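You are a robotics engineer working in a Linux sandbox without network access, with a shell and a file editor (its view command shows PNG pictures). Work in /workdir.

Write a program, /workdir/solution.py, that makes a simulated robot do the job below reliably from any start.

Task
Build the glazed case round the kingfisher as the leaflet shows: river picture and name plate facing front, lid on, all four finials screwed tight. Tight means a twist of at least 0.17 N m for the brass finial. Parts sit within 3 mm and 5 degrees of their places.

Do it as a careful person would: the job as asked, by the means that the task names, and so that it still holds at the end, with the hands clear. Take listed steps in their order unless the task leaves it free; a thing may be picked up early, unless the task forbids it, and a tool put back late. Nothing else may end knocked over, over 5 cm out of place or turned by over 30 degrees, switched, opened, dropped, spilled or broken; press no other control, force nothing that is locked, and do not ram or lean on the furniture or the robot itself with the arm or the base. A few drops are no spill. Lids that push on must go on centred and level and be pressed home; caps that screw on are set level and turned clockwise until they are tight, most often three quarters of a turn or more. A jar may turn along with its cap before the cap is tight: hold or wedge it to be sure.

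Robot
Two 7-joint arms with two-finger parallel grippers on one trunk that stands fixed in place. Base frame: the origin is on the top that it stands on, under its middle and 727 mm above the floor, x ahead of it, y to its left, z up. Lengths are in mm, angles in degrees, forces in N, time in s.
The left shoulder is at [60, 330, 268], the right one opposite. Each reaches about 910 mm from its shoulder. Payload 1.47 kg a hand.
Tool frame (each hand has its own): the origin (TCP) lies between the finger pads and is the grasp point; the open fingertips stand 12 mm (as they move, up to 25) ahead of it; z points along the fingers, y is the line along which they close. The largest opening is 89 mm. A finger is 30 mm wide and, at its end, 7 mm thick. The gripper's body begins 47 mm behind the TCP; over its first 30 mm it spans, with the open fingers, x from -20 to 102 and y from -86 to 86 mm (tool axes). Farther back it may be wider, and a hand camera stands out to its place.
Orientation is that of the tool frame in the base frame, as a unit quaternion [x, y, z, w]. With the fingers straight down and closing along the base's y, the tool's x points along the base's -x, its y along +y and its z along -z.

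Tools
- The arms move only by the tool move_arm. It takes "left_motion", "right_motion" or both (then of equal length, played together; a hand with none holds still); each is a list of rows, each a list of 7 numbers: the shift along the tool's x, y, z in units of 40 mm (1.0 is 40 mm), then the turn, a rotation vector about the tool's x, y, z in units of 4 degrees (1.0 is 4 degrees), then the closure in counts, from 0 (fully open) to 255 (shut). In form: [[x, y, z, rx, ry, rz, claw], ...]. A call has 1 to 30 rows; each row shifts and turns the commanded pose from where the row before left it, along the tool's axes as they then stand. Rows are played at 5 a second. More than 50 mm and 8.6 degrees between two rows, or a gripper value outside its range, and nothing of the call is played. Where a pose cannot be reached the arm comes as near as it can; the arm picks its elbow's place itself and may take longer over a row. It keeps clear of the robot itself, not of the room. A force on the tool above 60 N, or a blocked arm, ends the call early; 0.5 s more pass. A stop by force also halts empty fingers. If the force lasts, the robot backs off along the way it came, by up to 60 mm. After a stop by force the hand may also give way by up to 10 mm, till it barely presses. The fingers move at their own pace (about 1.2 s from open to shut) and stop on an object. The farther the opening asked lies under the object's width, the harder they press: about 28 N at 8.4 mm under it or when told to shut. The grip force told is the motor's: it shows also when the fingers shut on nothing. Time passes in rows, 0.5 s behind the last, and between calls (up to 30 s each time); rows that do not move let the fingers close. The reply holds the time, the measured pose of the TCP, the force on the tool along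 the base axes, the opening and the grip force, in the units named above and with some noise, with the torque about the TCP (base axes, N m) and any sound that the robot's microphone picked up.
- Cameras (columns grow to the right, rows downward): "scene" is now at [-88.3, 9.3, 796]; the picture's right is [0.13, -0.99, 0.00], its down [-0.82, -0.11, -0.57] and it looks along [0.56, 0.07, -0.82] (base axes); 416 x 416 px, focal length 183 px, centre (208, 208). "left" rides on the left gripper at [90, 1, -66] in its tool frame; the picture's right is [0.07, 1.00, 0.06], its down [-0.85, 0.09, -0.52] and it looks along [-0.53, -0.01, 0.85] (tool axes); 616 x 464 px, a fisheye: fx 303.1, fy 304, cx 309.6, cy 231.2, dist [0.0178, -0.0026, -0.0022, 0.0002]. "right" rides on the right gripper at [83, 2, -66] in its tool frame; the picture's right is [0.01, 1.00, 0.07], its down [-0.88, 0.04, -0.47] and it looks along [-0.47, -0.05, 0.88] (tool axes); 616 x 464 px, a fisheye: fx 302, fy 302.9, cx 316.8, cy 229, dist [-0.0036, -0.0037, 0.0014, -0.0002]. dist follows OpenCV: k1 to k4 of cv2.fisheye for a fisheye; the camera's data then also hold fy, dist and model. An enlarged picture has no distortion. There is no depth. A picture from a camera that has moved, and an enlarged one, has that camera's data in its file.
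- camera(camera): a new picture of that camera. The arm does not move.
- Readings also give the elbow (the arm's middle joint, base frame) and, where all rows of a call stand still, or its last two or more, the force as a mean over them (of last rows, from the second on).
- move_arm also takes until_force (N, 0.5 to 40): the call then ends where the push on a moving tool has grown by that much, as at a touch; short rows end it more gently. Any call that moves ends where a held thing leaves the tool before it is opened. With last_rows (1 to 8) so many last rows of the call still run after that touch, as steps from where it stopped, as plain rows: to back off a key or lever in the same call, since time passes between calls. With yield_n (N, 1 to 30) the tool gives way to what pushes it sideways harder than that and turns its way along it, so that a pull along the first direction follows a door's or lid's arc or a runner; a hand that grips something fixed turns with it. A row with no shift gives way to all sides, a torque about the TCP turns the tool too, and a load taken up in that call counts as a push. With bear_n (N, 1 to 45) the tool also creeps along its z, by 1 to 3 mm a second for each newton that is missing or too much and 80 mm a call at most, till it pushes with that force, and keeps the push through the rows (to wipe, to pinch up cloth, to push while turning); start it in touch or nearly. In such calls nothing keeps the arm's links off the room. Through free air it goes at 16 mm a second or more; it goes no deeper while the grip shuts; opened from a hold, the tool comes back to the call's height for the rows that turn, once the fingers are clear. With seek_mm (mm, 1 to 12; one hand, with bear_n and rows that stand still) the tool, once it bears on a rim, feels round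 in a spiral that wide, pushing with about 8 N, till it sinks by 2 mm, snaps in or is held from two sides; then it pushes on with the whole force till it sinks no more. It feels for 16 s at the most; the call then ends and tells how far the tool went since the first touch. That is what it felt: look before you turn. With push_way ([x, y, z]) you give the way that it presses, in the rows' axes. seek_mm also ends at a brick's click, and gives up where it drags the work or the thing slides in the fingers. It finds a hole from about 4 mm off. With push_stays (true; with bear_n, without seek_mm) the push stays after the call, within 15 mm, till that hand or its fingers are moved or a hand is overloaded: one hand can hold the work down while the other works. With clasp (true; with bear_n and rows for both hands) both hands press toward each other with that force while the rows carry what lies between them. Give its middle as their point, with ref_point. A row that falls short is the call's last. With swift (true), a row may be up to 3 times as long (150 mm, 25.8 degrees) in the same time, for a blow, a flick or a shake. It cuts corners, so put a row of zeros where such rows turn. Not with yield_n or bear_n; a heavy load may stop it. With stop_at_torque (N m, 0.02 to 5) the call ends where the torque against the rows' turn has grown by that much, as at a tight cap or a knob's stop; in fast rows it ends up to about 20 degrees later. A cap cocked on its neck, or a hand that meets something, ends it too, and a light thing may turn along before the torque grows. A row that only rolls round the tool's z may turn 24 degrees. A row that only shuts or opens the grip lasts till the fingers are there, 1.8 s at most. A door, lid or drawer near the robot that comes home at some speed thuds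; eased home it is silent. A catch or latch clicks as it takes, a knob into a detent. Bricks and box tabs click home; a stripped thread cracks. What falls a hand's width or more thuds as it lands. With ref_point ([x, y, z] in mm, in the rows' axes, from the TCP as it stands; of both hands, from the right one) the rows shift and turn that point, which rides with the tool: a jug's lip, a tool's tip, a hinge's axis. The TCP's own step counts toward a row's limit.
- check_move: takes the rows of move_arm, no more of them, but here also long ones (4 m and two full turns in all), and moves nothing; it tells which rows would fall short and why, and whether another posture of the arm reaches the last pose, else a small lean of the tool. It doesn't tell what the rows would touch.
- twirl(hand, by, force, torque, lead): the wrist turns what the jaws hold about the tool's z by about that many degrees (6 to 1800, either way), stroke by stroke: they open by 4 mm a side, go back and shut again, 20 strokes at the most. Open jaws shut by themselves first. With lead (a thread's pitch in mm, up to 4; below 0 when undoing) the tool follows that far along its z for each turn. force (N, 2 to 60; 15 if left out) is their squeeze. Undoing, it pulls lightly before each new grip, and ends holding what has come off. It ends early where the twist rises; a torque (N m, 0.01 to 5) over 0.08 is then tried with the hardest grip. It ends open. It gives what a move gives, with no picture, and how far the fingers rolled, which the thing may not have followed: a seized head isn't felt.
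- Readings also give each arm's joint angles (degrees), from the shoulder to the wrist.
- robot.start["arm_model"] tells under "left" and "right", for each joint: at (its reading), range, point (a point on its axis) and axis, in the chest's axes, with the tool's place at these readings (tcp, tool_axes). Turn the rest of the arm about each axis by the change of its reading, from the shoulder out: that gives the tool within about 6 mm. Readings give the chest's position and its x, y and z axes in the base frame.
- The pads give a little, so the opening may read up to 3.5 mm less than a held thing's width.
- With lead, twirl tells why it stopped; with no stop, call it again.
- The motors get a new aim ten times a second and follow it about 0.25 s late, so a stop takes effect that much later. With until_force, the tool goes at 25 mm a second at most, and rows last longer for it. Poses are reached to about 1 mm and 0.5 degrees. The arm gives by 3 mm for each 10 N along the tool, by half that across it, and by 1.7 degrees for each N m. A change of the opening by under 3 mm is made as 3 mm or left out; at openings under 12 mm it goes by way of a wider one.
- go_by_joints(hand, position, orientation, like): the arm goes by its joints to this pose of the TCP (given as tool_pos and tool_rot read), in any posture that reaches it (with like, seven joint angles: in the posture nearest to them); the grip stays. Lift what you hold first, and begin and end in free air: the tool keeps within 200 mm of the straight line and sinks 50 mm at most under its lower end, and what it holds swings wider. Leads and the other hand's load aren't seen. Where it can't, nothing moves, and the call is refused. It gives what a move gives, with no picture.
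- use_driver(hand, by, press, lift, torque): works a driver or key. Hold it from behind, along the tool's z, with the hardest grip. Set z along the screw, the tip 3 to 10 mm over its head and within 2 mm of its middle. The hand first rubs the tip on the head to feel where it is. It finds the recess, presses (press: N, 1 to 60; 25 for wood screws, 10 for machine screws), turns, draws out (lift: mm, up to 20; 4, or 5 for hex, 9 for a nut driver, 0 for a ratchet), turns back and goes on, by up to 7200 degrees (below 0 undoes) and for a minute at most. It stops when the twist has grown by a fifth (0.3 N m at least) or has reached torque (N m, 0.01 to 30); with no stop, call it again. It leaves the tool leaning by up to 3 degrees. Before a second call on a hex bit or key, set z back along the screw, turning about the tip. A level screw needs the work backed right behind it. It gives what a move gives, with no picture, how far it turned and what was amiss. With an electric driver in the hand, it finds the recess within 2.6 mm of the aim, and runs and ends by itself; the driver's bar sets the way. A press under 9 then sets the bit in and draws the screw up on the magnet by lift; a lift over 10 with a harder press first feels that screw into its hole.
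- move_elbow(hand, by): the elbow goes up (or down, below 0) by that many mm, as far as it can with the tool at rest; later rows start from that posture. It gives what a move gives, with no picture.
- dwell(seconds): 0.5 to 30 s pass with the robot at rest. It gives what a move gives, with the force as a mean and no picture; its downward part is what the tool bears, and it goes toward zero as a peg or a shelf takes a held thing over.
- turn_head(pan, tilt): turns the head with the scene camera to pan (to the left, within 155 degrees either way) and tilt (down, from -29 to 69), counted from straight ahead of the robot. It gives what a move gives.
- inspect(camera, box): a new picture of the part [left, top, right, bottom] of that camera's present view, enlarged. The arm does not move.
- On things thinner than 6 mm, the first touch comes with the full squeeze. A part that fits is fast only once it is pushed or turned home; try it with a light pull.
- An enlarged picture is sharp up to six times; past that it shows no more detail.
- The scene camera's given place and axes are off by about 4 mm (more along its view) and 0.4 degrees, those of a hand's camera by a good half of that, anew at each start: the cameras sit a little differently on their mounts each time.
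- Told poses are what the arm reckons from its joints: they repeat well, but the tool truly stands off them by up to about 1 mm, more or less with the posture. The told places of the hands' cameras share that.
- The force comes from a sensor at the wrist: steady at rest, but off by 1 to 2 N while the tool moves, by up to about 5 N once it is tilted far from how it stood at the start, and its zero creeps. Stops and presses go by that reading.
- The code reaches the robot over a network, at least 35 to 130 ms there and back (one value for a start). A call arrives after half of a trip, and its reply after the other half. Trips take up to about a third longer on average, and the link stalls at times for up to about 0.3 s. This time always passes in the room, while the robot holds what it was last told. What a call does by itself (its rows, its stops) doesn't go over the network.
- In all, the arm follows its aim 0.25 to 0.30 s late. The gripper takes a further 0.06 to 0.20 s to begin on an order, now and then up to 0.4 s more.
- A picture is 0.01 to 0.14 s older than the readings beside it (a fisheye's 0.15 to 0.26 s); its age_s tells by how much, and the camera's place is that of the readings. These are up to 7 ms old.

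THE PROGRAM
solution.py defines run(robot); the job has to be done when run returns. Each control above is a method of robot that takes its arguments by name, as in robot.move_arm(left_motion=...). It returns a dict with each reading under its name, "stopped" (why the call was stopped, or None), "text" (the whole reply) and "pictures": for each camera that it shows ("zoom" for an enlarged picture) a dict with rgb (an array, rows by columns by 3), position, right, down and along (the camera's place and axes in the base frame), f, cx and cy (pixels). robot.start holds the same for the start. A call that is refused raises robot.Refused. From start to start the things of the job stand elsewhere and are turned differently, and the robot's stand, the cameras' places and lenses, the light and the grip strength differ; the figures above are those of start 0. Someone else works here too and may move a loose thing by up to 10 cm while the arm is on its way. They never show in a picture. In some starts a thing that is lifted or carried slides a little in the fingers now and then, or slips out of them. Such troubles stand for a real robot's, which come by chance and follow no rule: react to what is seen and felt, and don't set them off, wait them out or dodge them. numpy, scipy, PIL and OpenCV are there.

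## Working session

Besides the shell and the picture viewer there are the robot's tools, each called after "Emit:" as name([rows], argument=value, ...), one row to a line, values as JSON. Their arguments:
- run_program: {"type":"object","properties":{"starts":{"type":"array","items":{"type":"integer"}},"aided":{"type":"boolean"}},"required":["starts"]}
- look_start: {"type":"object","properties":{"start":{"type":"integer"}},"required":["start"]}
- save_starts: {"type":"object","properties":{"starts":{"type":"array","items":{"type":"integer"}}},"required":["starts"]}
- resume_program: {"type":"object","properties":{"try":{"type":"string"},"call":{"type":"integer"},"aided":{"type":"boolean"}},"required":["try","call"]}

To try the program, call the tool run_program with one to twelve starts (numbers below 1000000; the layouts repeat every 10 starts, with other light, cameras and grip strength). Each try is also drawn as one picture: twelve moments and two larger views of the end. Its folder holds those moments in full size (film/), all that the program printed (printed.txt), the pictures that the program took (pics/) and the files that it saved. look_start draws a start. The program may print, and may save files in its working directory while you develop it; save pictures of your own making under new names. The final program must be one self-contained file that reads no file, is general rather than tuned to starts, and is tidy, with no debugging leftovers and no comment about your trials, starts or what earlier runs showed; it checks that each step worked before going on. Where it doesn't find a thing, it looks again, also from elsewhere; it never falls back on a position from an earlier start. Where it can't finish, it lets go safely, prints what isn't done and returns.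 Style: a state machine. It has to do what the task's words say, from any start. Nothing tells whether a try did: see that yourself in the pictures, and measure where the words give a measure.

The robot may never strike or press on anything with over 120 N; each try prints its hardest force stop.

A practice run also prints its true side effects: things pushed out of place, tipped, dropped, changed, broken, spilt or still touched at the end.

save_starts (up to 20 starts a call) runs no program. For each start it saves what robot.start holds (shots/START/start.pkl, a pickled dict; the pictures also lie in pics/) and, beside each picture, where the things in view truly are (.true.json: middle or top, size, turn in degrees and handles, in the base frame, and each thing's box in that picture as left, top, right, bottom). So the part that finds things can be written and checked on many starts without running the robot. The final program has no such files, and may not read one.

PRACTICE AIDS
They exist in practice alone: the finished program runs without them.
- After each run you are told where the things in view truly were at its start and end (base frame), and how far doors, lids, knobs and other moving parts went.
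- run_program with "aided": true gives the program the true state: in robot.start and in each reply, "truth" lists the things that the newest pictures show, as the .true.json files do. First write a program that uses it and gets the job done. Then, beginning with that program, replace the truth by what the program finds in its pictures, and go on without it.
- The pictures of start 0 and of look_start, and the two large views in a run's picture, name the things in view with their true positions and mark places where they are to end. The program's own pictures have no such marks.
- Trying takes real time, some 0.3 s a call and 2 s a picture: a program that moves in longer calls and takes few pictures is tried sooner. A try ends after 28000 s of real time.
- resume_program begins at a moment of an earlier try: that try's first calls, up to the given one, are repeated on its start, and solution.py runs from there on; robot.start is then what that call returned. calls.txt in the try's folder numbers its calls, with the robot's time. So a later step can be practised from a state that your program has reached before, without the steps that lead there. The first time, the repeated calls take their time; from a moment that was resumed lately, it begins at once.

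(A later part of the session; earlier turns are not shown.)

```bash
cd /workdir && sed -n 1020,1520p solution.py
```

```text
            shift = points[-1] - turn @ point
        moved = np.eye(4)
        moved[:3, :3], moved[:3, 3] = turn, shift
        return moved @ self.tool, np.array(points), np.array(axes)

    def solve(self, target, margin=3.0):
        """Joint angles, elbow up and off their limits, that reach the target; or None."""
        joints = np.array([heading_of(target[:3, 3] - self.shoulder) * self.axes[0, 2], 10, 0, 100, 0, 70, 0])
        tool, _, axes = self.forward(joints)
        x, wanted = tool[:3, 1], target[:3, 1]
        joints[6] = np.degrees(np.arctan2(np.cross(x, wanted) @ axes[6], x @ wanted))
        joints = self.converge(joints, target, fixed=2)
        if joints is not None and self.shoulder[1] > 0 and joints[0] < self.INWARD:
            joints[[0, 2]] = self.INWARD, joints[0] - self.INWARD
            joints = self.converge(joints, target, fixed=0)
        if joints is None or joints[3] < self.STRAIGHTEST:
            return None
        return joints if ((joints > self.range[:, 0] + margin) & (joints < self.range[:, 1] - margin)).all() else None

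    def converge(self, joints, target, fixed):
        """Move all joints but one till the tool is at the target."""
        free = np.arange(7) != fixed
        for _ in range(30):
            tool, points, axes = self.forward(joints)
            miss = np.r_[target[:3, 3] - tool[:3, 3], 200 * cv2.Rodrigues(target[:3, :3] @ tool[:3, :3].T)[0][:, 0]]
            if length(miss) < 0.3:
                return (joints + 177) % 360 - 177
            jacobian = np.r_[np.cross(axes, tool[:3, 3] - points).T, 200 * axes.T][:, free]
            step = jacobian.T @ np.linalg.solve(jacobian @ jacobian.T + 25 * np.eye(6), miss)
            joints[free] += np.degrees(step) * min(1, 0.4 / np.abs(step).max())
        return None


class Arm:
    """One arm with its gripper and camera. aim is the pose that it was last told to take."""

    def __init__(self, robot, side, readings):
        self.robot, self.side, self.readings = robot, side, readings
        self.chain = Chain(readings["arm_model"][side], np.array(readings["chest position"]))
        self.sign = np.sign(self.chain.shoulder[1])
        self.bias, self.correction, self.grey = np.zeros(3), np.eye(4), np.zeros(2)
        picture = readings["pictures"][side]
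        self.lens = picture["f"], np.array([picture["cx"], picture["cy"]]), np.array(picture["rgb"].shape[1::-1])
        self.mount = inverse(self.tool) @ camera_pose(picture)
        self.aim, self.opening = self.tool, WIDEST
        self.moved = False
        self.other = None

    def read(self, name):
        return np.array(self.readings[f"{self.side}_{name}"], float)

    @property
    def tool(self):
        matrix = pose(self.read("tool_pos") + self.bias)
        matrix[:3, :3] = Rotation.from_quat(self.read("tool_rot")).as_matrix()
        return matrix

    @property
    def width(self):
        return float(self.read("width"))

    @property
    def holding(self):
        return self.opening == 0 and self.width > 1.0

    def outward(self, point):
        """The heading from the shoulder to a point."""
        return heading_of(point - self.chain.shoulder)

    def call(self, control, **arguments):
        """Work a control; returns why it was stopped, or None."""
        held = self.holding
        try:
            reply = getattr(self.robot, control)(**arguments)
        except self.robot.Refused as refusal:
            raise Blocked(f"{control} was refused: {refusal}") from refusal
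        self.readings.update(reply)
        self.moved = control not in ("dwell", "inspect")
        if "arm on something" in (reply["stopped"] or "") and control != "move_elbow":
            self.call("move_elbow", hand=self.side, by=200)
        if held and not self.holding and "left the tool" in reply["text"]:
            self.aim = self.tool
            raise Setback("the part slipped out of the fingers")
        return reply["stopped"]

    def play(self, rows, **options):
        claw = 255 * (1 - self.opening / WIDEST)
        return self.call("move_arm", **{f"{self.side}_motion": [numbers([*row, claw]) for row in rows]}, **options)

    def grip(self, opening):
        if opening != self.opening:
            self.opening = min(opening, WIDEST)
            self.play([np.zeros(6)])

    def glide(self, target, speed=150.0, touch=None):
        """Go straight to the target. With touch (N), returns whether something was met on the way."""
        start = self.aim
        shift, turn = target[:3, 3] - start[:3, 3], turn_between(start, target)
        count = int(np.clip(np.ceil(max(5 * length(shift) / speed, length(turn) / 6)), 1, 30))
        rows = [np.r_[shift @ (start @ twist(np.r_[0, 0, 0, turn * k / count]))[:3, :3] / 40, turn / 4] / count
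                for k in range(count)]
        stopped = self.play(rows, **({"until_force": touch} if touch else {}))
        if not stopped:
            self.aim = target
        elif touch and "as much as was asked" in stopped:
            share = np.clip((self.tool[:3, 3] - start[:3, 3]) @ shift / max(shift @ shift, 1e-6), 0, 1)
            self.aim = shifted(start @ twist(np.r_[0, 0, 0, turn * share]), shift * share)
        else:
            self.aim = self.tool
            raise Setback(stopped)
        if length(self.tool[:3, 3] - self.aim[:3, 3]) > 5 + length(self.read("ft_force")):
            self.aim = self.tool
            raise Blocked("the arm fell short")
        return bool(stopped)

    def grope(self, target):
        """Go straight to the target, by touch unless it lies overhead; back off from what is met."""
        start, way = self.aim, unit((target - self.aim)[:3, 3])
        if self.glide(target, touch=4 if way[2] < 0.9 else None):
            self.glide(shifted(self.aim, -way * min(length((self.aim - start)[:3, 3]), 30)), speed=40)
            raise Blocked("something is in the way")

    def trim(self, target):
        """Make up for the joints' friction till the tool stands right over the target."""
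        for _ in range(4):
            miss = (target[:3, 3] - self.tool[:3, 3]) * (1, 1, 0)
            if length(miss) < 0.45 or length((self.aim - target)[:2, 3]) > 2:
                return
            self.glide(shifted(self.aim, 0.6 * miss))

    def twirl(self, way, opening):
        """Roll the open hand back and turn a finial by one stroke, on (1) or off (-1); returns whether it got tight.

        The stroke keeps to the middle of the wrist's range, since the elbow swings out as the wrist rolls.
        """
        roll = self.read("joint angles")[6] * self.chain.axes[6] @ self.chain.tool[:3, 2]
        self.grip(opening)
        self.glide(self.aim @ pose(yaw=np.clip(-way * STROKE / 2 - roll, -170, 170)))
        stopped = self.call("twirl", hand=self.side, by=way * STROKE, lead=way * PITCH, force=20,
                            torque=TIGHT if way > 0 else 2 * TIGHT)
        self.aim, self.opening = self.tool, self.width
        return "torque asked for" in (stopped or "")

    def raised(self, tool, height):
        tool = at_height(tool, height)
        return self.stretched(tool, apply(tool, FINGERTIP * UP))

    def rise(self, height):
        if self.aim[2, 3] < height - 1:
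            self.glide(self.raised(self.aim, height))

    def swing(self, target, load=(FINGERTIP * UP,), splits=2):
        """Go through free air by the joints, elbow up.

        It goes in stages where the load (tool frame) would dip, and takes a part straight there if it finds no way.
        """
        joints = self.chain.solve(target)
        if joints is None:
            raise Blocked("a pose is out of reach")
        halfway = self.chain.forward((self.read("joint angles") + joints) / 2)[0]
        first, middle, last = (apply(tool, load)[:, 2].min() for tool in (self.aim, halfway, target))
        dip = max(min(first, last) - middle, 0)
        halfway = self.raised(halfway, halfway[2, 3] + dip)
        can_split = splits and self.chain.solve(halfway) is not None
        if dip < 8 or not can_split:
            with contextlib.suppress(*([Blocked] if can_split or self.holding else [])):
                return self.turn_joints(target, joints)
        if not can_split:
            return self.glide(target)
        self.swing(halfway, load, splits - 1)
        return self.swing(target, load, splits - 1)

    def turn_joints(self, target, joints):
        stopped = self.call("go_by_joints", hand=self.side, position=numbers(target[:3, 3] - self.bias),
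                            orientation=numbers(Rotation.from_matrix(target[:3, :3]).as_quat()), like=numbers(joints))
        self.aim = self.tool if stopped else target
        if stopped:
            raise Setback(stopped)

    def stretched(self, tool, pivot):
        """The tool pose, leaned outward about the pivot no more than the arm needs to reach it."""
        frame = pose(pivot, self.outward(pivot))
        leaned = (frame @ pose(pitch=-lean) @ inverse(frame) @ tool for lean in range(0, 25, 6))
        return next((option for option in leaned if self.chain.solve(option) is not None), tool)

    def park(self):
        """Go to a place high up on the arm's own side."""
        place = self.chain.shoulder + (330, 110 * self.sign, 110)
        if length(self.aim[:3, 3] - place) > 5:
            self.swing(fingers_down(place, self.outward(place)))

    def bones(self, joints):
        """Points along the forearm and the hand."""
        tool, points, _ = self.chain.forward(joints)
        line = [points[3], points[5], apply(tool, 20 * UP), apply(tool, self.mount[:3, 3])]
        return np.vstack([np.linspace(a, b, 8) for a, b in zip(line, line[1:])])

    def vantage(self, point, heading, slant, distance):
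        """The tool pose from which the camera sees the point, slant off the vertical toward heading."""
        tool = fingers_down((0, 0, 0), heading, 22 - slant)
        eye = point + distance * pose(yaw=heading, pitch=slant)[:3, 2]
        return shifted(tool, eye - apply(tool, self.mount[:3, 3]))

    def orbit(self, point, count, slants, distance, floor):
        """So many poses that look at the point from as different sides as the arm can reach above floor."""
        poses = [self.vantage(point, self.outward(point) + turn, slant, distance)
                 for turn in range(-150, 151, 30) for slant in slants]
        poses = [tool for tool in poses if tool[2, 3] > floor and self.chain.solve(tool) is not None]
        marks = np.array([apply(tool, [self.mount[:3, 3], (0, 0, -150), (0, 100, 0)]).ravel() for tool in poses])
        chosen = [0] if poses else []
        while 0 < len(chosen) < min(count, len(poses)):
            chosen.append(length(marks[:, None] - marks[chosen]).min(1).argmax())
        return [poses[k] for k in chosen]

    def tour(self, poses, points, fine=False):
        """Pictures of the points from those of the poses that the arm gets to."""
        views, backward = [], bool(self.read("joint angles")[6] > 0)
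        for tool in sorted(poses, key=lambda tool: self.chain.solve(tool)[6], reverse=backward):
            with contextlib.suppress(Setback):
                self.swing(tool)
                views.append(self.look(points, fine=fine))
        self.park()
        return views

    def look(self, points, margin=6.0, fine=False):
        """An enlarged picture that takes in the points, and margin round them; a fine one is made of nine."""
        if self.moved:
            self.call("dwell", seconds=0.6)
        focal, centre, size = self.lens
        local = apply(inverse(self.tool @ self.mount), points)
        pixels = centre + focal * unit(local[:, :2]) * np.arctan2(length(local[:, :2]), local[:, 2])[:, None]
        rim = (focal * margin / length(local))[:, None]
        low, high = np.clip([(pixels - rim).min(0), (pixels + rim).max(0)], centre - 200, centre + (200, 170))
        half = np.clip((high - low).max() / 2, 52, 170)
        middle = np.clip((low + high) / 2, half, size - half)
        picture = self.enlarge(middle, half)
        if fine:
            steps = np.array(list(itertools.product((-0.64, 0, 0.64), repeat=2)))
            picture = stitch(picture, [self.enlarge(middle + half * step, 0.36 * half) for step in steps])
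        hands = [(hand_shape(round(arm.width)), arm.tool) for arm in (self, self.other)]
        return View(picture, shifted(camera_pose(picture), self.bias) @ self.correction, hands, self.grey, self.side)

    def enlarge(self, middle, half):
        self.call("inspect", camera=self.side, box=[int(edge) for edge in np.r_[middle - half, middle + half]])
        return self.readings["pictures"]["zoom"]


# ---------------------------------------------------------------------------------- planning

TRANSIT = 290.0     # the least height of the TCP over the tray on the way between two places
GAPE = 12.0         # how much wider than a part the fingers open
BITE = 14.0         # how far the fingers reach over the rim of a fallen pane
STAND_OFF = 110.0   # from how far a hand closes in on a part that the other holds
LOWEST = 33.0       # the least height at which a part is carried
CELL = 5.0          # of height maps


@dataclass
class Plan:
    """How one hand takes a part and where it brings it."""
    arm: Arm
    part: Part
    grasp: np.ndarray           # the tool's pose in the part's frame
    width: float                # of the part, between the fingers
    home: np.ndarray            # the part's pose where it is taken
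    seat: np.ndarray = None     # the part's pose in the case's frame
    relay: "Plan" = None        # in place of a seat: the plan of the hand that takes a fallen part over
    aside: np.ndarray = None    # in place of both: the pose in which a part that is hemmed in is laid down
    cant: float = 0.0           # how much steeper than a fallen pane the fingers come in; it yields as it is lifted

    @property
    def rescue(self):
        return self.seat is None

    @property
    def opening(self):
        cos, sin, _ = direction(abs(self.cant))
        return opening_for(self.width / cos + BITE * sin, self.rescue)

    @property
    def canted(self):
        """The turn from the grasp to the pose in which the fingers shut."""
        hinge = (FINGERTIP - BITE / 2) * UP
        return pose(hinge, roll=self.cant) @ pose(-hinge)


def opening_for(width, rescue=False):
    return min(width + GAPE * (0.65 if rescue else 1), WIDEST)


def cheapest(options, count=None):
    """Tuples that begin with a cost, in its order."""
    return sorted(options, key=lambda option: option[0])[:count]


def lifted(bench, arm, kind, place, grasp):
    """The tool pose right over that place, high enough for the part in hand to pass over the case."""
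    tool = place @ grasp
    hang = tool[2, 3] - kind.shape.bottom(place)
    rise = UP * (bench.floor + max(TRANSIT, ROD_TIP * bench.scale + 28 + hang) - tool[2, 3])
    return arm.stretched(shifted(tool, rise), place[:3, 3] + rise)


def crowding(arm, tools, opening):
    """How much nearer than the robot allows the hand comes to its own column and to the other arm's shoulder."""
    points = np.vstack([apply(tool, hand_shape(round(opening)).corners) for tool in tools])
    points = points[points[:, 2] < 420, :2]
    return sum(radius - length(points - owner.chain.shoulder[:2]).min(initial=radius)
               for owner, radius in ((arm, 85), (arm.other, 132)))


def strain(arm, way, opening):
    """The cost of a way up from a place; None beyond the arm's limits.

    It grows toward these, and as the upper arm sinks toward the leaflet that stands under it.
    """
    joints = [arm.chain.solve(tool) for tool in way]
    if any(angles is None or abs(angles[6]) > 160 for angles in joints):
        return None
    bend = max(68 - joints[1][3], 0) / 4 + max(joints[0][3] - 166, 0) / 2 + max(joints[0][1] - 47, 0)
    return abs(joints[0][6]) / 100 + bend + crowding(arm, way, opening)


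def holds(shape, grasp, width):
    """Whether the shape lies between the pads in that grasp, and clear of the rest of the hand."""
    x, y, z = (skin := apply(inverse(grasp), shape.skin)).T
    on_pads = (np.abs(x) < 11) & (np.abs(y) > 0.3 * width) & (np.abs(z - fingertip(width) + 16) < 13.5)
    return on_pads.any() and hand_shape(round(width) + 2).gap(skin).min() > -2


def flush(grasp):
    """A measured grasp of a pane, with the pads no farther out of its plane than the arm's own errors explain."""
    flat = frame_of(grasp[:3, 3] * (1, 0, 1), (0, np.sign(grasp[1, 1]), 0), unit(grasp[:3, 2] * (1, 0, 1)))
    return flat @ twist(np.r_[apply(inverse(flat), grasp[:3, 3]), turn_between(flat, grasp)].clip(-0.6, 0.6))


def hand_gap(grasp, width, other_grasp, other_width):
    """How near two hands come that hold the same part."""
    points = apply(inverse(grasp) @ other_grasp, hand_shape(round(other_width)).skin)
    return hand_shape(round(width)).gap(points[length(points) < 150]).min()


def meetings(bench, arm, grasp, other_grasp):
    """The costs and poses of a part high over the tray's back in which both hands reach it, each from its side."""
    point, frame = apply(bench.trays[1], (0, 90, TRANSIT + 50)), pose()
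    frame[:3, :3] = Rotation.align_vectors([(1, 0, 0)], [(grasp - other_grasp)[:3, 2]])[0].as_matrix()
    for heading, roll in itertools.product((60, 90, 120), range(0, 360, 30)):
        place = pose(point, -arm.sign * heading, 0, roll) @ frame @ pose(-(grasp + other_grasp)[:3, 3] / 2)
        tools = place @ grasp, place @ other_grasp, place @ other_grasp @ pose(-STAND_OFF * UP)
        if max(tool[2, 2] for tool in tools) < 0.15:
            joints = [owner.chain.solve(tool, 15) for owner, tool in zip((arm, arm.other, arm.other), tools)]
            if all(angles is not None and abs(angles[5]) > 15 for angles in joints):
                yield np.sum(np.abs(joints)[:, [4, 6]] / (90, 150)) + sum(tool[2, 2] for tool in tools), place


def height_map(points, half):
    """The highest of the points over each cell of a square round the origin."""
    heights = np.full((2 * half + 1,) * 2, -1e3)
    np.maximum.at(heights, cell_of(points, half), points[:, 2])
    return heights


def cell_of(points, half):
    return tuple(np.int16(points[..., axis] / CELL + half + 0.5).clip(0, 2 * half) for axis in (0, 1))


def peril(ways):
    """A measure of the harm that a fall does on ways (case's frame); the table ends just in front of the tray."""
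    _, y, z = np.moveaxis(np.linspace(ways[:-1], ways[1:], 7)[1::2], -1, 0)
    front, back = (np.exp(-margin.clip(0) / (15 + 0.45 * z)).mean(0) for margin in (y + 90, 190 - y))
    return (length(np.diff(ways, axis=0)) * (0.03 + front + 0.25 * back)).sum(0)


def low_way(bench, plan):
    """Tool poses that take the part in hand toward its seat in two legs, low and far from the table's edge."""
    arm, back = plan.arm, inverse(bench.case)
    skin = apply(back @ arm.aim @ inverse(plan.grasp), plan.part.kind.shape.skin)
    foot = np.r_[skin[:, :2].mean(0), skin[:, 2].min()]
    belly = height_map(foot - np.r_[skin, apply(back @ arm.aim, hand_shape(round(plan.width)).skin)], 45)
    ground = grey_dilation(height_map(apply(back, bench.obstacles(but=plan.part)), 100), size=5)
    sag = 15 + plan.part.kind.shape.high[2] / 10      # the part may slide down in the fingers
    least = (grey_dilation(ground, footprint=belly > -1e3, structure=belly) + sag).clip(max(foot[2], LOWEST))

    def tool_at(point):
        return shifted(arm.aim, bench.case[:3, :3] @ (point - foot))

    def in_reach(spot):
        tools = tool_at(spot), at_height(tool_at(spot), bench.floor + TRANSIT + 35)
        return strain(arm, tools, plan.width) is not None and not crowding(arm, tools, plan.width)

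    spots = foot + 35 * np.array(list(itertools.product(range(-14, 15), range(8), [0])))
    spots = np.array([foot] + [spot for spot in spots if abs(spot[0]) < 360 and spot[1] < 160 and in_reach(spot)])
    legs = np.array([least[cell_of(np.linspace(spot, spots, 64), 100)].max(0) for spot in spots])
    bend, end = np.indices(legs.shape).reshape(2, -1)
    ways = spots[[0 * bend, 0 * bend, bend, bend, end, end, end]]
    ways[1:3, :, 2], ways[3:5, :, 2], ways[5:, :, 2] = legs[0, bend], legs[bend, end], ROD_TIP * bench.scale + 28
    ways[6, :, :2] = plan.seat[:2, 3]
    way = ways[:5, peril(ways).argmin()]
    return [tool_at(point) for before, point in zip(way, way[1:]) if length(point - before) > 3]


class Planner:
    """Chooses the part, arm and grasp for a seat that leave the most room. Shuns blocked (arm, tool pose) pairs."""

    def __init__(self, bench, arms, kind, seat, blocked):
        self.bench, self.arms, self.kind, self.blocked = bench, arms, kind, blocked
        self.turns = [pose(yaw=yaw) for yaw in range(0, 360, kind.symmetry)]
        target, loose = bench.case @ seat, bench.loose(kind)
        in_the_way = [part for part in loose if length((part.place - target)[:2, 3]) < 30]
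        self.clouds = {part: bench.obstacles(but=part) for part in in_the_way or loose}
        cloud = next(iter(self.clouds.values()))
        self.puts = [(grasp, width, self.best_turns(target, grasp, width, cloud, kind.entry + 20))
                     for grasp, width in [*kind.grasps, *kind.second_grasps]]

    def plan(self):
        for way in (self.direct, self.relayed, self.aside):
            for _, plan in cheapest(option for part in self.clouds for option in way(part)):
                return plan
        raise Setback(f"no hand can take the {self.kind.name} to its place")

    def costs(self, place, grasp, opening, cloud, stroke, brush=0.0):
        """The cost of that grasp at that place, with each arm that reaches there; it may brush things by so much."""
        tool = place @ grasp
        room = clearance(tool, opening, cloud) + brush if tilt_of(tool) > 128 else 0
        for arm in self.arms if room > 0 else ():
            way = tool, shifted(tool, stroke * UP), lifted(self.bench, arm, self.kind, place, grasp)
            cost, eye = strain(arm, way, opening), arm.mount[:3, 3]
            bans = sum(arm is who and length(apply(where, eye) - apply(tool, eye)) < 40 for who, where in self.blocked)
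            if cost is not None:
                yield cost + 60 / (room + 1) + 8 * bans, arm

    def best_turns(self, place, grasp, width, *details):
        """For each arm that reaches there: the cost and the best of the part's like poses."""
        places = [place @ turn for turn in self.turns]
        if tilt_of(place) > UPRIGHT:
            hand, ground = hand_shape(round(width)), self.kind.shape.bottom(place)
            places = [turned for turned in places if hand.bottom(turned @ grasp) > ground + 2]
        options = cheapest((cost, arm, turned) for turned in places
                           for cost, arm in self.costs(turned, grasp, opening_for(width), *details))
        return {arm: (cost, turned) for cost, arm, turned in reversed(options)}

    def direct(self, part):
        """Costs and plans by which one hand takes the part to the seat."""
        bench = self.bench
        for grasp, width, puts in self.puts[:len(self.kind.grasps)]:
            picks = self.best_turns(part.place, grasp, width, self.clouds[part], 60) if puts else {}
            for arm, (cost, place) in picks.items():
                if arm in puts:
                    x, y, _ = apply(inverse(bench.case), place[:3, 3])
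                    cost += puts[arm][0] + self.kind.lean(grasp) / 8 + length(grasp[:2, 3]) / 12 - y / 30
                    cost += 3.5 * (arm.sign * x * bench.case[1, 0] < 0)
                    yield cost, Plan(arm, part, grasp, width, place, inverse(bench.case) @ puts[arm][1])

    def clasps(self, part, waist, width, step, brush):
        """Costs and plans by which a hand takes a lying part from above, round that waist."""
        shape, hand, waist = self.kind.shape, hand_shape(round(width)), part.place @ waist
        ground, cloud = shape.bottom(part.place), self.clouds[part]
        cloud, depth = cloud[cloud[:, 2] > ground + 3], min(shape.high[1] + 2, 7)
        for turn, lean in itertools.product(range(0, 360, step), range(-36, 37, 9)):
            across = waist[:3, :3] @ direction(turn)
            if abs(across[2]) < np.sin(np.radians(min(step / 2, 35))):
                tool = frame_of(waist[:3, 3], across, unit(across * across[2] - UP))
                tool = tool @ pose(pitch=lean) @ pose(UP * (depth - fingertip(width)))
                tool = shifted(tool, UP * max(ground - 1 - hand.bottom(tool), 0))
                plan = Plan(None, part, inverse(part.place) @ tool, width, part.place)
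                if holds(shape, plan.grasp, width):
                    for cost, arm in self.costs(part.place, plan.grasp, plan.opening, cloud, 60, brush):
                        yield cost + abs(lean) / 6, replace(plan, arm=arm)

    def pinches(self, part, point, brush):
        """Costs and plans by which a hand takes a fallen pane by its faces, at that point of its rim."""
        shape, cloud = self.kind.shape, self.clouds[part]
        inward = unit(np.isclose(point, shape.low) - 1.0 * np.isclose(point, shape.high))
        off_centre = length(np.cross(point - shape.middle, inward))
        for side, cant in itertools.product((-1, 1), range(-48, 49, 12)):
            grasp = frame_of(point + (BITE - FINGERTIP) * inward, (0, side, 0), inward)
            plan = Plan(None, part, grasp, 2 * shape.high[1], part.place, cant=cant)
            if hand_shape(round(plan.opening)).bottom(part.place @ grasp @ plan.canted) > self.bench.floor + 1:
                for cost, arm in self.costs(part.place, grasp @ plan.canted, plan.opening, cloud, 60, brush):
                    yield cost + abs(cant) / 12 + off_centre / 20, replace(plan, arm=arm)

    def rescues(self, part, brush=0.0):
        """Costs and plans by which a hand picks up a fallen part: the best few for each way to hold it."""
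        ways = [self.clasps(part, *waist, brush) for waist in self.kind.waists if waist[1] < WIDEST - 2]
        ways += [self.pinches(part, point, brush) for point in rim_of(self.kind.shape, 4) if self.kind.sheet]
        return [option for way in ways for option in cheapest(way, 8)]

    def takers(self, giver):
        """Costs and plans by which the other hand takes the part from the giver's, and on to the seat."""
        arm = giver.arm.other
        for (grasp, width, puts), turn in itertools.product(self.puts, self.turns):
            if arm in puts and (self.kind.symmetry > 90 or abs((turn @ grasp)[:, 1] @ giver.grasp[:, 1]) < 0.09):
                gap = hand_gap(giver.grasp, giver.width, turn @ grasp, width)
                seat = inverse(self.bench.case) @ puts[arm][1] @ inverse(turn)
                if gap > 0.5:
                    cost = puts[arm][0] + self.kind.lean(grasp) / 8 + 8 / gap
                    yield cost, Plan(arm, giver.part, turn @ grasp, width, None, seat)

    def relays(self, givers):
        """The likeliest of the givers' costs and plans, each with the plan of the hand that takes the part over."""
        flip = self.kind.turned(0, 180)
```

```bash
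cd /workdir && sed -n 1520,2042p solution.py; cat dev/hook.py
```

```text
        flip = self.kind.turned(0, 180)
        flipped = [(cost, replace(plan, home=plan.home @ flip, grasp=flip @ plan.grasp)) for cost, plan in givers]
        pairs = [(cost + more, giver, taker) for cost, giver in givers + flipped * self.kind.reversible
                 for more, taker in cheapest(self.takers(giver), 2)]
        for cost, giver, taker in cheapest(pairs, 24):
            for more, place in cheapest(meetings(self.bench, giver.arm, giver.grasp, taker.grasp), 1):
                yield cost + more, replace(giver, relay=replace(taker, home=place))

    def relayed(self, part):
        """Costs and plans by which one hand picks the part up and the other takes it to the seat."""
        return self.relays(self.rescues(part))

    def aside(self, part):
        """Costs and plans by which a part that is hemmed in is laid on the free felt behind the case."""
        shape, cloud = self.kind.shape, self.clouds[part]
        spot, foot = apply(self.bench.trays[1], (0, 100, 0)), apply(part.place, shape.middle)
        foot[2] = shape.bottom(part.place)
        places = [pose(spot, yaw) @ pose(-foot) @ part.place for yaw in range(0, 360, 30)]
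        rooms = [(shape.gap(apply(inverse(place), cloud)).min(), place) for place in places]
        givers = [(cost, plan) for cost, plan in self.rescues(part, brush=2.5) if not plan.cant]
        for (cost, plan), (room, place) in itertools.product(cheapest(givers, 6), rooms):
            if room > 10 and length(spot - foot) > 30:
                for more, arm in self.costs(place, plan.grasp, plan.opening, cloud, 60):
                    if arm is plan.arm:
                        yield cost + more - room / 10, replace(plan, aside=place)


def plan_watch(arm, part, point, seated):
    """Where an arm best sees the part in the other hand and the point under it, clear of that hand's way down."""
    worker, options = arm.other, []
    postures = (worker.read("joint angles"), worker.chain.solve(seated))
    bones = np.vstack([worker.bones(joints) for joints in postures if joints is not None])
    back = inverse(worker.tool)
    skin = apply(back @ part.place, part.kind.shape.skin[::3])
    for heading, distance in itertools.product(range(40, 171, 10), (340, 400)):
        tool = arm.vantage(point, arm.sign * heading, 76, distance)
        joints = arm.chain.solve(tool, margin=10)
        if joints is not None and length(arm.bones(joints)[:, None] - bones).min() > 190:
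            eye = apply(back @ tool, arm.mount[:3, 3])
            shown = 1 - hand_shape(round(worker.width)).hides(skin, eye).mean()
            options.append((np.sqrt(shown) * (0.5 + min(abs(unit(eye)[1]), 0.8)) - distance / 4000, tool))
    return max(options, key=lambda option: option[0], default=(0, None))[1]


# ---------------------------------------------------------------------------------- the job

class Job:
    """A state machine: each state is a method that does one step, checks it and returns the next state."""

    SETBACKS = 8        # allowed for each part
    SURVEYS = 30        # allowed in all
    STROKES = 36        # allowed on one finial
    PROBES = [(0, 0), (-1.1, 0), (1.1, 0), (0, -1.2), (0, 1.2), (-2.3, 0), (2.3, 0),       # along the tool's x and y
              (-1.3, -2), (1.3, 2), (-1.3, 2), (1.3, -2), (-3.8, 0), (3.8, 0)]

    def __init__(self, robot):
        self.readings = dict(robot.start)
        self.arms = [Arm(robot, side, self.readings) for side in ("left", "right")]
        self.arms[1].other, self.arms[0].other = self.arms
        self.bench = self.plan = None
        self.guesses = self.guess_plinth()
        self.surveys = 0
        self.setbacks = collections.Counter()
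        self.trouble = None
        self.blocked = []

    def run(self):
        state = self.wake
        while state:
            try:
                state = state()
            except (Setback, ValueError, cv2.error) as setback:
                print(f"{state.__name__}: {setback}")
                built = sum(part.seat is not None for part in self.bench.parts) if self.bench else -1
                self.setbacks[built] += 1
                self.trouble = setback
                state = self.recover if self.setbacks[built] <= self.SETBACKS else self.give_up

    # ------------------------------------------------------------------------------ states

    def wake(self):
        """Get both hands up and out of the way."""
        for arm in self.arms:
            arm.rise(TRANSIT + 30)
            arm.park()
        return self.survey if self.bench else self.find_plinth

    def find_plinth(self):
        """Look at the plinth from all sides, which tells its place and size and each camera's errors."""
        rough, results = next(self.guesses, None), []
        if rough is None:
            return self.give_up
        scale = USUAL_SCALE
        for arm in self.arms:
            shape = plinth_shape(scale)
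            poses = [tool for count, distance in ((3, 265), (4, 420))
                     for tool in arm.orbit(apply(rough, 70 * UP), count, (0, 22, 42), distance, 230)]
            views = arm.tour(poses, apply(rough, shape.corners))
            result = measure_plinth(views, rough, scale)
            if result is None:
                raise Setback("the plinth is not where the scene camera saw it")
            arm.correction, rough, scale = arm.correction @ result[0], *result[1:]
            beside = np.array(list(itertools.product((-145, -130, 130, 145), range(-60, 100, 10), [0])))
            felt = [view.tints(apply(rough, beside * scale), [(shape, rough)]) for view in views]
            arm.grey = arm.grey + np.median(np.vstack(felt), axis=0)
            results.append((rough[:3, 3], rough[:3, 0], scale))
        position, axis, scale = (np.mean(values, axis=0) for values in zip(*results))
        for arm, result in zip(self.arms, results):
            arm.bias = position - result[0]
            arm.aim = shifted(arm.aim, arm.bias)
        self.bench = Bench(pose(position, heading_of(axis)), scale)
        return self.survey

    def survey(self):
        """Find all loose parts: at first as laid out, later from new places and also fallen or on the case."""
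        bench, reliefs = self.bench, {}
        if self.surveys == self.SURVEYS:
            return self.give_up
        earlier, self.surveys = self.surveys, self.surveys + 1
        for arm, tray in zip(self.arms, bench.trays[::2]):
            reliefs[self.look_over(tray, arm)] = (0, LOW_DECK) if earlier else ()
        if earlier:
            relief = self.look_over(bench.trays[1], self.arms[earlier % 2])
            bench.follow_case(relief.views)
            reliefs[relief] = 0, bench.deck
        if all(shape is not LEAFLET for shape, _ in bench.stands):
            bench.find_leaflet(next(iter(reliefs)).views)
        bench.review(reliefs)
        bench.discover(reliefs)
        return self.search if isinstance(self.trouble, Lost) else self.choose

    def search(self):
        """Look for parts that have rolled off the tray, behind it and at its ends."""
        bench, arm = self.bench, self.arms[self.surveys % 2]
        for x, y in OUTSKIRTS:
            if not bench.complete:
                with contextlib.suppress(Blocked):
                    bench.discover({self.look_over(bench.case @ pose((x, y, 0)), arm): (MAT,)})
        return self.choose

    def choose(self):
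        """Plan the leaflet's next step."""
        bench = self.bench
        for kind in bench.kinds:
            for seat in bench.free_seats(kind):
                if not bench.loose(kind):
                    raise Lost(f"no {kind.name} is to be seen")
                self.plan = Planner(bench, self.arms, kind, seat, self.blocked).plan()
                self.plan.part.place = self.plan.home
                return self.approach
        return self.finish

    def approach(self):
        """Bring the open hand over the part, and see on the way that the part is still there."""
        plan, bench = self.plan, self.bench
        arm, part, kind = plan.arm, plan.part, plan.part.kind
        arm.other.park()
        arm.grip(plan.opening)
        arm.swing(arm.raised(self.poised_tool(), bench.floor + TRANSIT))
        for near in (False, True):
            view = arm.look(apply(part.place, kind.shape.corners), 15)
            part.place, support = bench.examine([view], kind, part.place, part, 0.4)
            if support < FOUND or near and np.isnan(support):
                raise Setback(f"the {kind.name} is not where it was")
            tool = self.poised_tool()
            if arm.glide(arm.raised(tool, tool[2, 3]), touch=10 if tilt_of(part.place) > UPRIGHT else None):
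                raise Blocked(f"the hand met something over the {kind.name}")
        plan.home = part.place
        return self.pick

    def pick(self):
        """Lower the hand by touch and shut it. Round a lying part the fingertips may come down on the tray."""
        plan = self.plan
        arm, part, kind = plan.arm, plan.part, plan.part.kind
        tool = part.place @ plan.grasp @ plan.canted
        if arm.glide(tool, touch=6):
            if not plan.rescue or arm.tool[2, 3] > tool[2, 3] + 10:
                raise Setback(f"the hand met something on its way to the {kind.name}")
            arm.glide(at_height(arm.aim, arm.tool[2, 3] + fingertip(plan.width) - fingertip(plan.opening) + 0.7))
        arm.trim(tool)
        self.clutch(plan)
        on_rod = kind.thread and not plan.rescue and length((part.place - self.bench.case @ plan.seat)[:2, 3]) < 3
        return self.screw if on_rod else self.lift

    def lift(self):
        """Ease the part out of its holder, and carry it low toward the case if all that is on the tray is known.

        A pane that the fingers cannot span goes straight up instead, since it is lost once it lies flat.
        """
        plan, bench = self.plan, self.bench
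        arm, kind = plan.arm, plan.part.kind
        arm.glide(shifted(arm.aim, 25 * (plan.home[:3, 2] if tilt_of(plan.home) < UPRIGHT else UP)), speed=40)
        too_wide = kind.sheet and 2 * kind.shape.high[0] > WIDEST
        if bench.complete and not (plan.rescue or too_wide):
            with contextlib.suppress(Blocked):
                for tool in low_way(bench, plan):
                    arm.grope(tool)
        return self.onward()

    def lay_aside(self):
        """Lay a part that was hemmed in where the hands have room round it."""
        self.put_down(self.plan.aside)
        self.bench.parts.remove(self.plan.part)
        self.plan = None
        return self.wake

    def present(self):
        """Show the front of a flat part that was picked up lying to the other hand, to see which way up it is."""
        plan, bench = self.plan, self.bench
        arm, part, kind = plan.arm, plan.part, plan.part.kind
        looks = [pose(kind.shape.middle, 0, spin, -90) @ pose(pitch=slant) @ pose((-30, 0, -170))
                 for spin in range(0, 360, 90) for slant in (0, 40)]
        shows = [(cost, place, look) for look in looks for cost, place in meetings(bench, arm, plan.grasp, look)]
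        for _, place, look in cheapest(shows, 3):
            with contextlib.suppress(Blocked):
                self.hold_up(place)
                arm.other.swing(place @ look)
                break
        self.feel_part()
        views = [owner.look(apply(part.place, kind.shape.corners), 25) for owner in self.arms]
        self.gauge(views, 1.5)
        place = part.place if kind.reversible else shown_front(views, kind, part.place)
        turn = kind.turned(180, 0) if place is None else inverse(part.place) @ place
        plan.home, plan.grasp = plan.home @ turn, inverse(turn) @ plan.grasp
        if place is None:
            raise Setback(f"the {kind.name} does not show its front on this side")
        planner = Planner(bench, self.arms, kind, plan.relay.seat, self.blocked)
        for _, self.plan in cheapest(planner.relays([(0, plan)]), 1):
            return self.hand_over
        raise Blocked(f"the other hand cannot take the {kind.name} over")

    def hand_over(self):
        """Pass a part that was picked up lying to the other hand, which takes it the right way up."""
        giver, taker, part = self.plan, self.plan.relay, self.plan.part
        corners = part.kind.shape.corners
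        self.hold_up(taker.home)
        taker.arm.grip(taker.opening)
        taker.arm.swing(taker.home @ taker.grasp @ pose(-STAND_OFF * UP))
        for distance, doubt in ((50, 1.0), (35, 0.4)):
            self.feel_part()
            self.gauge([arm.look(apply(part.place, corners), 12) for arm in self.arms], doubt)
            taker.arm.glide(part.place @ taker.grasp @ pose(-distance * UP), touch=6)
        if taker.arm.glide(part.place @ taker.grasp, touch=6):
            raise Setback(f"the second hand met something on its way to the {part.kind.name}")
        self.clutch(taker)
        giver.arm.grip(giver.opening)
        upright = pose((*giver.home[:2, 3], self.bench.floor - corners[:, 2].min()),
                       heading_of((self.bench.case @ taker.seat)[:, 0]))
        self.plan = replace(taker, home=upright)
        giver.arm.glide(giver.arm.aim @ pose(-STAND_OFF * UP))
        giver.arm.park()
        return self.carry

    def carry(self):
        """Take the part over its seat, and bring the other hand's camera beside it."""
        plan, bench = self.plan, self.bench
        arm, part = plan.arm, plan.part
        self.bring_over(bench.case @ plan.seat)
        watch = plan_watch(arm.other, part, at_height(part.place, bench.floor + 225)[:3, 3], self.seated_tool(0))
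        if watch is not None:
            with contextlib.suppress(Blocked):
                arm.other.swing(watch)
        return self.align

    def align(self):
        """Measure how the part sits in the hand, and hold it right over its seat."""
        plan, kind = self.plan, self.plan.part.kind
        self.feel_part()
        self.gauge(self.look_on(), 1.0)
        if clearance(self.seated_tool(0), plan.width, self.bench.obstacles(but=plan.part)) < 0:
            raise Blocked(f"the {kind.name} sits so askew that the hand has no room at its seat")
        plan.arm.glide(self.seated_tool(kind.entry + 22))
        self.feel_part()
        self.gauge(self.look_on(again=True), 0.4)
        if plan.arm.glide(self.seated_tool(kind.entry + 4), touch=6):
            raise Setback(f"the {kind.name} met something over its seat")
        return self.insert

    def insert(self):
        """Lower the part by touch; where it meets a rim, try again a little to the side."""
        arm, kind = self.plan.arm, self.plan.part.kind
        for probe in self.PROBES:
            side = arm.aim[:3, :2] @ probe * (1, 1, 0)
            above = shifted(self.seated_tool(kind.entry + 4), side)
            arm.glide(above)
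            arm.trim(above)
            inside = max(kind.entry - 14, kind.thread - 3)
            arm.glide(at_height(arm.aim, self.seated_tool(inside)[2, 3]), speed=12, touch=4)
< truncated lines 289-348 >
...t, plan.seat):
            raise Setback(f"the {kind.name} does not sit in its place")
        part.seat = plan.seat
        return self.wake if bench.jolted else self.choose

    def finish(self):
        for arm in self.arms:
            arm.park()
        print("The case is built and all four finials are tight.")

    def recover(self):
        """Back off; go on with the part if it is still in the hand, else look for it anew."""
        plan = self.plan
        if plan is None:
            return self.wake
        arm = plan.arm
        self.part_hands()
        if arm.aim[2, 3] < self.bench.floor + TRANSIT - 20:
            arm.glide(shifted(arm.aim, 20 * UP), speed=40)
        if isinstance(self.trouble, Blocked):
            at_seat = arm.holding and not plan.rescue
            self.blocked.append((arm, self.seated_tool(0) if at_seat else plan.home @ plan.grasp @ plan.canted))
            if arm.holding:
                self.put_down(plan.home)
        if arm.holding:
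            return self.onward()
        if plan.part.seat is None:
            self.bench.parts.remove(plan.part)
        self.plan = None
        return self.wake

    def give_up(self):
        """Put back what a hand holds, get clear and tell what is left to do."""
        with contextlib.suppress(Setback):
            if self.plan:
                self.part_hands()
                if self.plan.arm.holding:
                    self.put_down(self.plan.home)
        with contextlib.suppress(Setback):
            self.wake()
        kinds = self.bench.kinds if self.bench else ()
        left = [f"{kind.name} x {len(self.bench.free_seats(kind))}" for kind in kinds if self.bench.free_seats(kind)]
        print("Not done:", ", ".join(left) or "the plinth was not found")

    # ------------------------------------------------------------------------------ helpers

    def guess_plinth(self):
        """Poses where the scene camera sees something like the plinth, turning the head when they run out."""
        arm = self.arms[0]
        for pan in (0, 35, -35):
            arm.call("turn_head", pan=pan, tilt=55)
            arm.call("inspect", camera="scene", box=[133, 133, 283, 283])
            picture = self.readings["pictures"]["zoom"]
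            view = View(picture, camera_pose(picture))
            middle = view.eye - view.camera[:3, 2] * view.eye[2] / view.camera[2, 2]
            yield from Relief([view], pose(middle), 350, 3).search(plinth_shape(USUAL_SCALE), pose(), 360, 2)

    def look_over(self, spot, first):
        """The relief round a spot, from fine pictures by that arm, and by the other if it gets too few."""
        slant, distance = ((14, 440), (22, 370), (27, 400))[self.surveys % 3]
        views = []
        for arm in (first, first.other):
            if len(views) < 4:
                poses = arm.orbit(apply(spot, 40 * UP), 4, [slant], distance, self.bench.floor + TRANSIT)
                views += arm.tour(poses, apply(spot, box(170, 170, 0, 90)), fine=True)
        if len(views) < 2:
            raise Blocked("the hands cannot look at the table")
        return Relief(views, spot, 220)

    def onward(self):
        """The state that takes the part in hand further."""
        if self.plan.relay:
            return self.present if self.plan.part.kind.flat else self.hand_over
        return self.lay_aside if self.plan.rescue else self.carry

    def poised_tool(self):
        """The tool pose a little over the part from which the hand goes straight in for it."""
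        plan, part = self.plan, self.plan.part
        tool = part.place @ plan.grasp @ plan.canted
        rise = apply(part.place, part.kind.shape.corners)[:, 2].max() + 40 - tool[2, 3]
        return shifted(tool, way_out(tool) * rise / way_out(tool)[2])

    def seated_tool(self, height):
        """The tool pose that holds the part so high over its seat."""
        return shifted(self.bench.case @ self.plan.seat @ self.plan.grasp, height * UP)

    def height(self):
        """How high over its seat the part in hand is."""
        return self.plan.arm.tool[2, 3] - self.seated_tool(0)[2, 3]

    def look_on(self, again=False):
        """Views of the part and the case from both hands, made to agree on the case. A first look finds that anew."""
        bench, arm, part = self.bench, self.plan.arm, self.plan.part
        corners = apply(part.place, part.kind.shape.corners)
        scene = np.r_[corners, apply(bench.case, bench.plinth.corners)]
        views = [arm.look(scene), arm.other.look(scene), arm.other.look(corners, 20)]
        if again:
            bench.reconcile(views)
        else:
            bench.follow_case(views)
        return views

    def clutch(self, plan):
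        """Shut the fingers, and check by their opening that they have the part."""
        arm = plan.arm
        arm.grip(0)
        if not plan.width - 4 < arm.width < (plan.opening - 2 if plan.cant else plan.width + 3) or not arm.holding:
            arm.grip(plan.opening)
            raise Setback(f"the fingers missed the {plan.part.kind.name}")
        if plan.relay:
            plan.grasp = inverse(plan.part.place) @ arm.tool @ inverse(plan.canted)

    def feel_part(self):
        """Check that the part is still in the hand, and reckon where it is."""
        plan = self.plan
        if not plan.arm.holding:
            raise Setback(f"the {plan.part.kind.name} slipped out of the fingers")
        plan.part.place = plan.arm.tool @ inverse(plan.grasp)

    def gauge(self, views, doubt):
        """Measure where the part sits in the hand; it may have slid down, or tipped about the line between the pads."""
        plan, part, kind = self.plan, self.plan.part, self.plan.part.kind
        pads, screens = plan.arm.tool @ pose(15 * UP), self.bench.solids(part)

        def fit(slide, tip, size):
            spread = np.array([4 * size, 0.8, 4 * size, *kind.wobble]) * (1, 1, 1, 1, size, 1)
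            guess = shifted(pads, -slide * UP) @ pose(pitch=tip) @ inverse(pads) @ part.place
            place, support = refine(views, kind.shape, guess, spread, 10 * size, screens, kind.slack, pads)
            return 0.02 * (slide > 0) + 0.1 * (tip != 0) - np.nan_to_num(support), place

        fits = [fit(0, 0, doubt)] + [fit(slide, 0, 0.7) for slide in range(6, 31, 6)]
        if all(-cost < SURE for cost, _ in fits):
            fits += [fit(slide, tip, 0.9) for slide in (0, 7) for tip in range(-54, 55, 9) if tip]
        cost, place = cheapest(fits)[0]
        if -cost < FOUND:
            raise Setback(f"the {kind.name} cannot be made out in the hand")
        plan.grasp = inverse(place) @ plan.arm.tool
        if kind.sheet and not plan.rescue:
            plan.grasp = flush(plan.grasp)
        part.place = plan.arm.tool @ inverse(plan.grasp)

    def part_hands(self):
        """If the hands are close together, draw back the one that does not carry the part."""
        arm = self.plan.arm.other
        if length((arm.aim - arm.other.aim)[:3, 3]) < STAND_OFF + 40:
            arm.grip(opening_for(arm.width))
            arm.glide(arm.aim @ pose(-STAND_OFF * UP))

    def hold_up(self, place):
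        """Lift the part in hand and bring it into that pose in free air."""
        plan = self.plan
        plan.arm.other.park()
        plan.arm.rise(self.bench.floor + TRANSIT + 50)
        plan.arm.swing(place @ plan.grasp, apply(inverse(plan.grasp), plan.part.kind.shape.corners))

    def bring_over(self, place):
        """Lift the part in hand and carry it over that place."""
        plan = self.plan
        arm, part = plan.arm, plan.part
        target = lifted(self.bench, arm, part.kind, place, plan.grasp)
        arm.rise(target[2, 3])
        arm.swing(target, apply(inverse(plan.grasp), part.kind.shape.corners))
        part.place = arm.tool @ inverse(plan.grasp)

    def put_down(self, place):
        """Set the part in hand down at that place, by touch, and let go."""
        plan, arm = self.plan, self.plan.arm
        arm.other.park()
        self.bring_over(place)
        arm.glide(shifted(place @ plan.grasp, 60 * UP))
        arm.glide(shifted(place @ plan.grasp, -2 * UP), touch=4)
        arm.grip(plan.opening)


def run(robot):
    Job(robot).run()

# ======== development harness
import pickle,time,traceback,builtins
np.set_printoptions(precision=1,suppress=True,linewidth=200)
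class H: job=None; views=[]; fits=[]; t0=time.time(); calls=0; state=''; f=None; snaps=[]; truth={}
def log(*a):
    builtins.print(*a,file=H.f,flush=True)
def print(*a): builtins.print(*a); log('!!',*a)
def sname(sh):
    b=H.job.bench
    if sh is MAST: return 'mast'
    if sh is LEAFLET: return 'leaflet'
    if b:
        if sh is b.plinth: return 'plinth'
        for k in b.kinds:
            if sh is k.shape: return k.name
            if sh is k.stand: return 'stand '+k.name
    return getattr(sh,'hand',None)
_hs=hand_shape
def hand_shape(o):
    s=_hs(o); s.hand=o; return s
_call=Arm.call
def call(self,control,**kw):
    H.calls+=1
    try: r=_call(self,control,**kw)
    finally:
        if control in('move_arm','twirl') or (control=='go_by_joints' and self.readings.get('stopped')):
            b=H.job.bench; T=self.tool; p=T[:3,3] if b is None else apply(inverse(b.case),T[:3,3])
            t=self.readings['text']; extra=' | '.join(l for l in t.split('\n') if l.startswith(('stopped','fingers rolled','sound','heard','note','twirl')))
            log('    #%d %s %s P'%(H.calls,self.side[0],control[:4]),p,'F',self.read('ft_force'),'w',self.width,self.read('joint angles')[[0,1,2,6]].round() if H.state=='screw' else '',kw.get('until_force',''),extra.replace('the force on the tool changed by as much as was asked; the commanded pose now lies on the row\'s line, as far along as the tool got','touch')[:260])
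        pr=self.readings.get('hardest press of base, trunk or arm so far')
        if pr!=getattr(H,'press',None): H.press=pr; print('PRESS',pr,'call',H.calls,self.side,control,H.state,self.read('joint angles'),self.other.read('joint angles'))
        T=self.readings.get('truth')
        for t in (T['things'] if isinstance(T,dict) else T) or []:
            k=(t['name'],tuple(np.round(t['centre'])),t.get('tilt'))
            if k not in H.truth: H.truth[k]=(H.calls,t)
    return r
Arm.call=call
_look=Arm.look
_vi=View.__init__
def vi(self,picture,*a): H.pic=picture; _vi(self,picture,*a)
View.__init__=vi
def look(self,*a,**k):
    v=_look(self,*a,**k); p=H.pic; v.id=len(H.views)
    H.views.append(dict(jpg=cv2.imencode('.jpg',np.clip(np.round(p['rgb']),0,255).astype(np.uint8)[...,::-1],[1,96,cv2.IMWRITE_JPEG_SAMPLING_FACTOR,cv2.IMWRITE_JPEG_SAMPLING_FACTOR_444])[1],f=p['f'],cx=p['cx'],cy=p['cy'],camera=v.camera,grey=v.grey,source=v.source,screens=[(sname(s),P) for s,P in v.screens],call=H.calls,state=H.state,truth=self.readings.get('truth')))
    return v
Arm.look=look
_refine=refine
def refine(views,shape,place,spread,reach,screens=(),slack=.2,pivot=None):
    Q,q=_refine(views,shape,place,spread,reach,screens,slack,pivot); n=sname(shape)
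    if H.mute: return Q,q
    return note(views,shape,place,spread,reach,screens,slack,pivot,Q,q)
H.mute=False
_gauge=Job.gauge
def gauge(self,views,doubt):
    p=self.plan; k=p.part.kind; P=p.part.place; H.mute=True
    try: _gauge(self,views,doubt)
    finally:
        H.mute=False; S=self.bench.solids(p.part)
        note(views,k.shape,P,np.array([4*doubt,.8,4*doubt,*k.wobble])*(1,1,1,1,doubt,1),10*doubt,S,k.slack,p.arm.tool@pose(15*UP),p.part.place,_refine(views,k.shape,p.part.place,[.001]*6,1.9,S,k.slack)[1])
Job.gauge=gauge
def note(views,shape,place,spread,reach,screens,slack,pivot,Q,q):
    n=sname(shape)
    if n and H.state not in('survey','search','find_plinth'):
        H.fits.append(dict(views=[(v.id,v.camera) for v in views],name=n,place=place,spread=spread,reach=reach,screens=[(sname(s),P) for s,P in screens],slack=slack,pivot=pivot,Q=Q,q=q,state=H.state))
        F=pose(apply(place,shape.middle),heading_of(H.job.bench.case[:,0])) if pivot is None else pivot; D=inverse(F)@Q@inverse(place)@F
        log('  fit%d %s v%s q %.2f'%(len(H.fits)-1,n,[v.id for v in views],q),D[:3,3],turn_between(pose(),D))
    return Q,q
def wrap(name):
    f=getattr(Job,name)
    def g(self):
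        H.state=name; p=self.plan
        log('%s %s #%d t %.0f real %.0f'%(name.upper(),p.part.kind.name if p and name!='choose' else '',H.calls,self.readings['time'],time.time()-H.t0))
        if self.bench and name in('choose','recover','screw','insert'):
            b=self.bench; H.snaps.append(dict(state=name,call=H.calls,case=b.case,scale=b.scale,trays=b.trays,parts=[(q.kind.name,q.place,q.seat) for q in b.parts],stands=[(sname(s),P) for s,P in b.stands],
                arms=[(a.bias,a.correction,a.grey,a.aim,a.opening) for a in self.arms],plan=p and p.part in b.parts and (p.arm.side,b.parts.index(p.part),p.grasp,p.width,p.home,p.seat)))
        if name=='screw' and not SCREW: p.seat=shifted(p.seat,UP*p.part.kind.thread*.999); p.part.kind.seats[[length((s-p.seat)[:2,3])<1 for s in p.part.kind.seats].index(True)]=p.seat; return self.release
        r=f(self); p=self.plan
        if name=='find_plinth' and self.bench: log('  scale %.4f'%self.bench.scale,self.bench.case[:3,3],[a.bias for a in self.arms],[np.round(a.grey,2).tolist() for a in self.arms])
        if name in('survey','search'): log('  ',[(q.kind.name[:3],*np.round(apply(inverse(self.bench.case),q.place[:3,3])).astype(int).tolist(),round(tilt_of(q.place))) for q in self.bench.loose()])
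        if name=='choose' and r==self.approach and p.aside is not None: log('  plan',p.arm.side,p.part.kind.name,'lean 999 room 0 0 ASIDE')
        elif name=='choose' and r==self.approach: log('  plan',p.arm.side,p.part.kind.name,'lean %.0f'%(180-tilt_of(p.grasp)),'room %.1f %.1f'%tuple(max(0,clearance(P@q.grasp,q.opening,self.bench.obstacles(p.part))) for P,q in((p.home,p),(self.bench.case@(p.relay or p).seat,p.relay or p))),(p.relay or p).seat[:3,3],'RELAY' if p.relay else '')
        if r in(self.release,self.screw) and name!='screw': log('  height %.1f'%self.height())
        return r
    g.__name__=name; setattr(Job,name,g)
for n in 'wake find_plinth survey search choose approach pick lift lay_aside present hand_over carry align insert press screw release verify finish recover give_up'.split(): wrap(n)
def run(robot):
    H.f=open('log.txt','w'); H.views=[];H.fits=[];H.snaps=[];H.truth={};H.calls=0;H.t0=time.time()
    try:
        H.job=Job(robot); H.job.run()
    except Exception: print(traceback.format_exc()[-900:])
    finally:
        pickle.dump(dict(views=H.views,fits=H.fits,snaps=H.snaps,truth=list(H.truth.values()),scale=H.job.bench and H.job.bench.scale,start={k:v for k,v in robot.start.items()}),open('rec.pkl','wb'))
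        print('sim %.0f real %.0f'%(H.job.readings['time'],time.time()-H.t0),'press',H.job.readings.get('hardest press of base, trunk or arm so far'))
```

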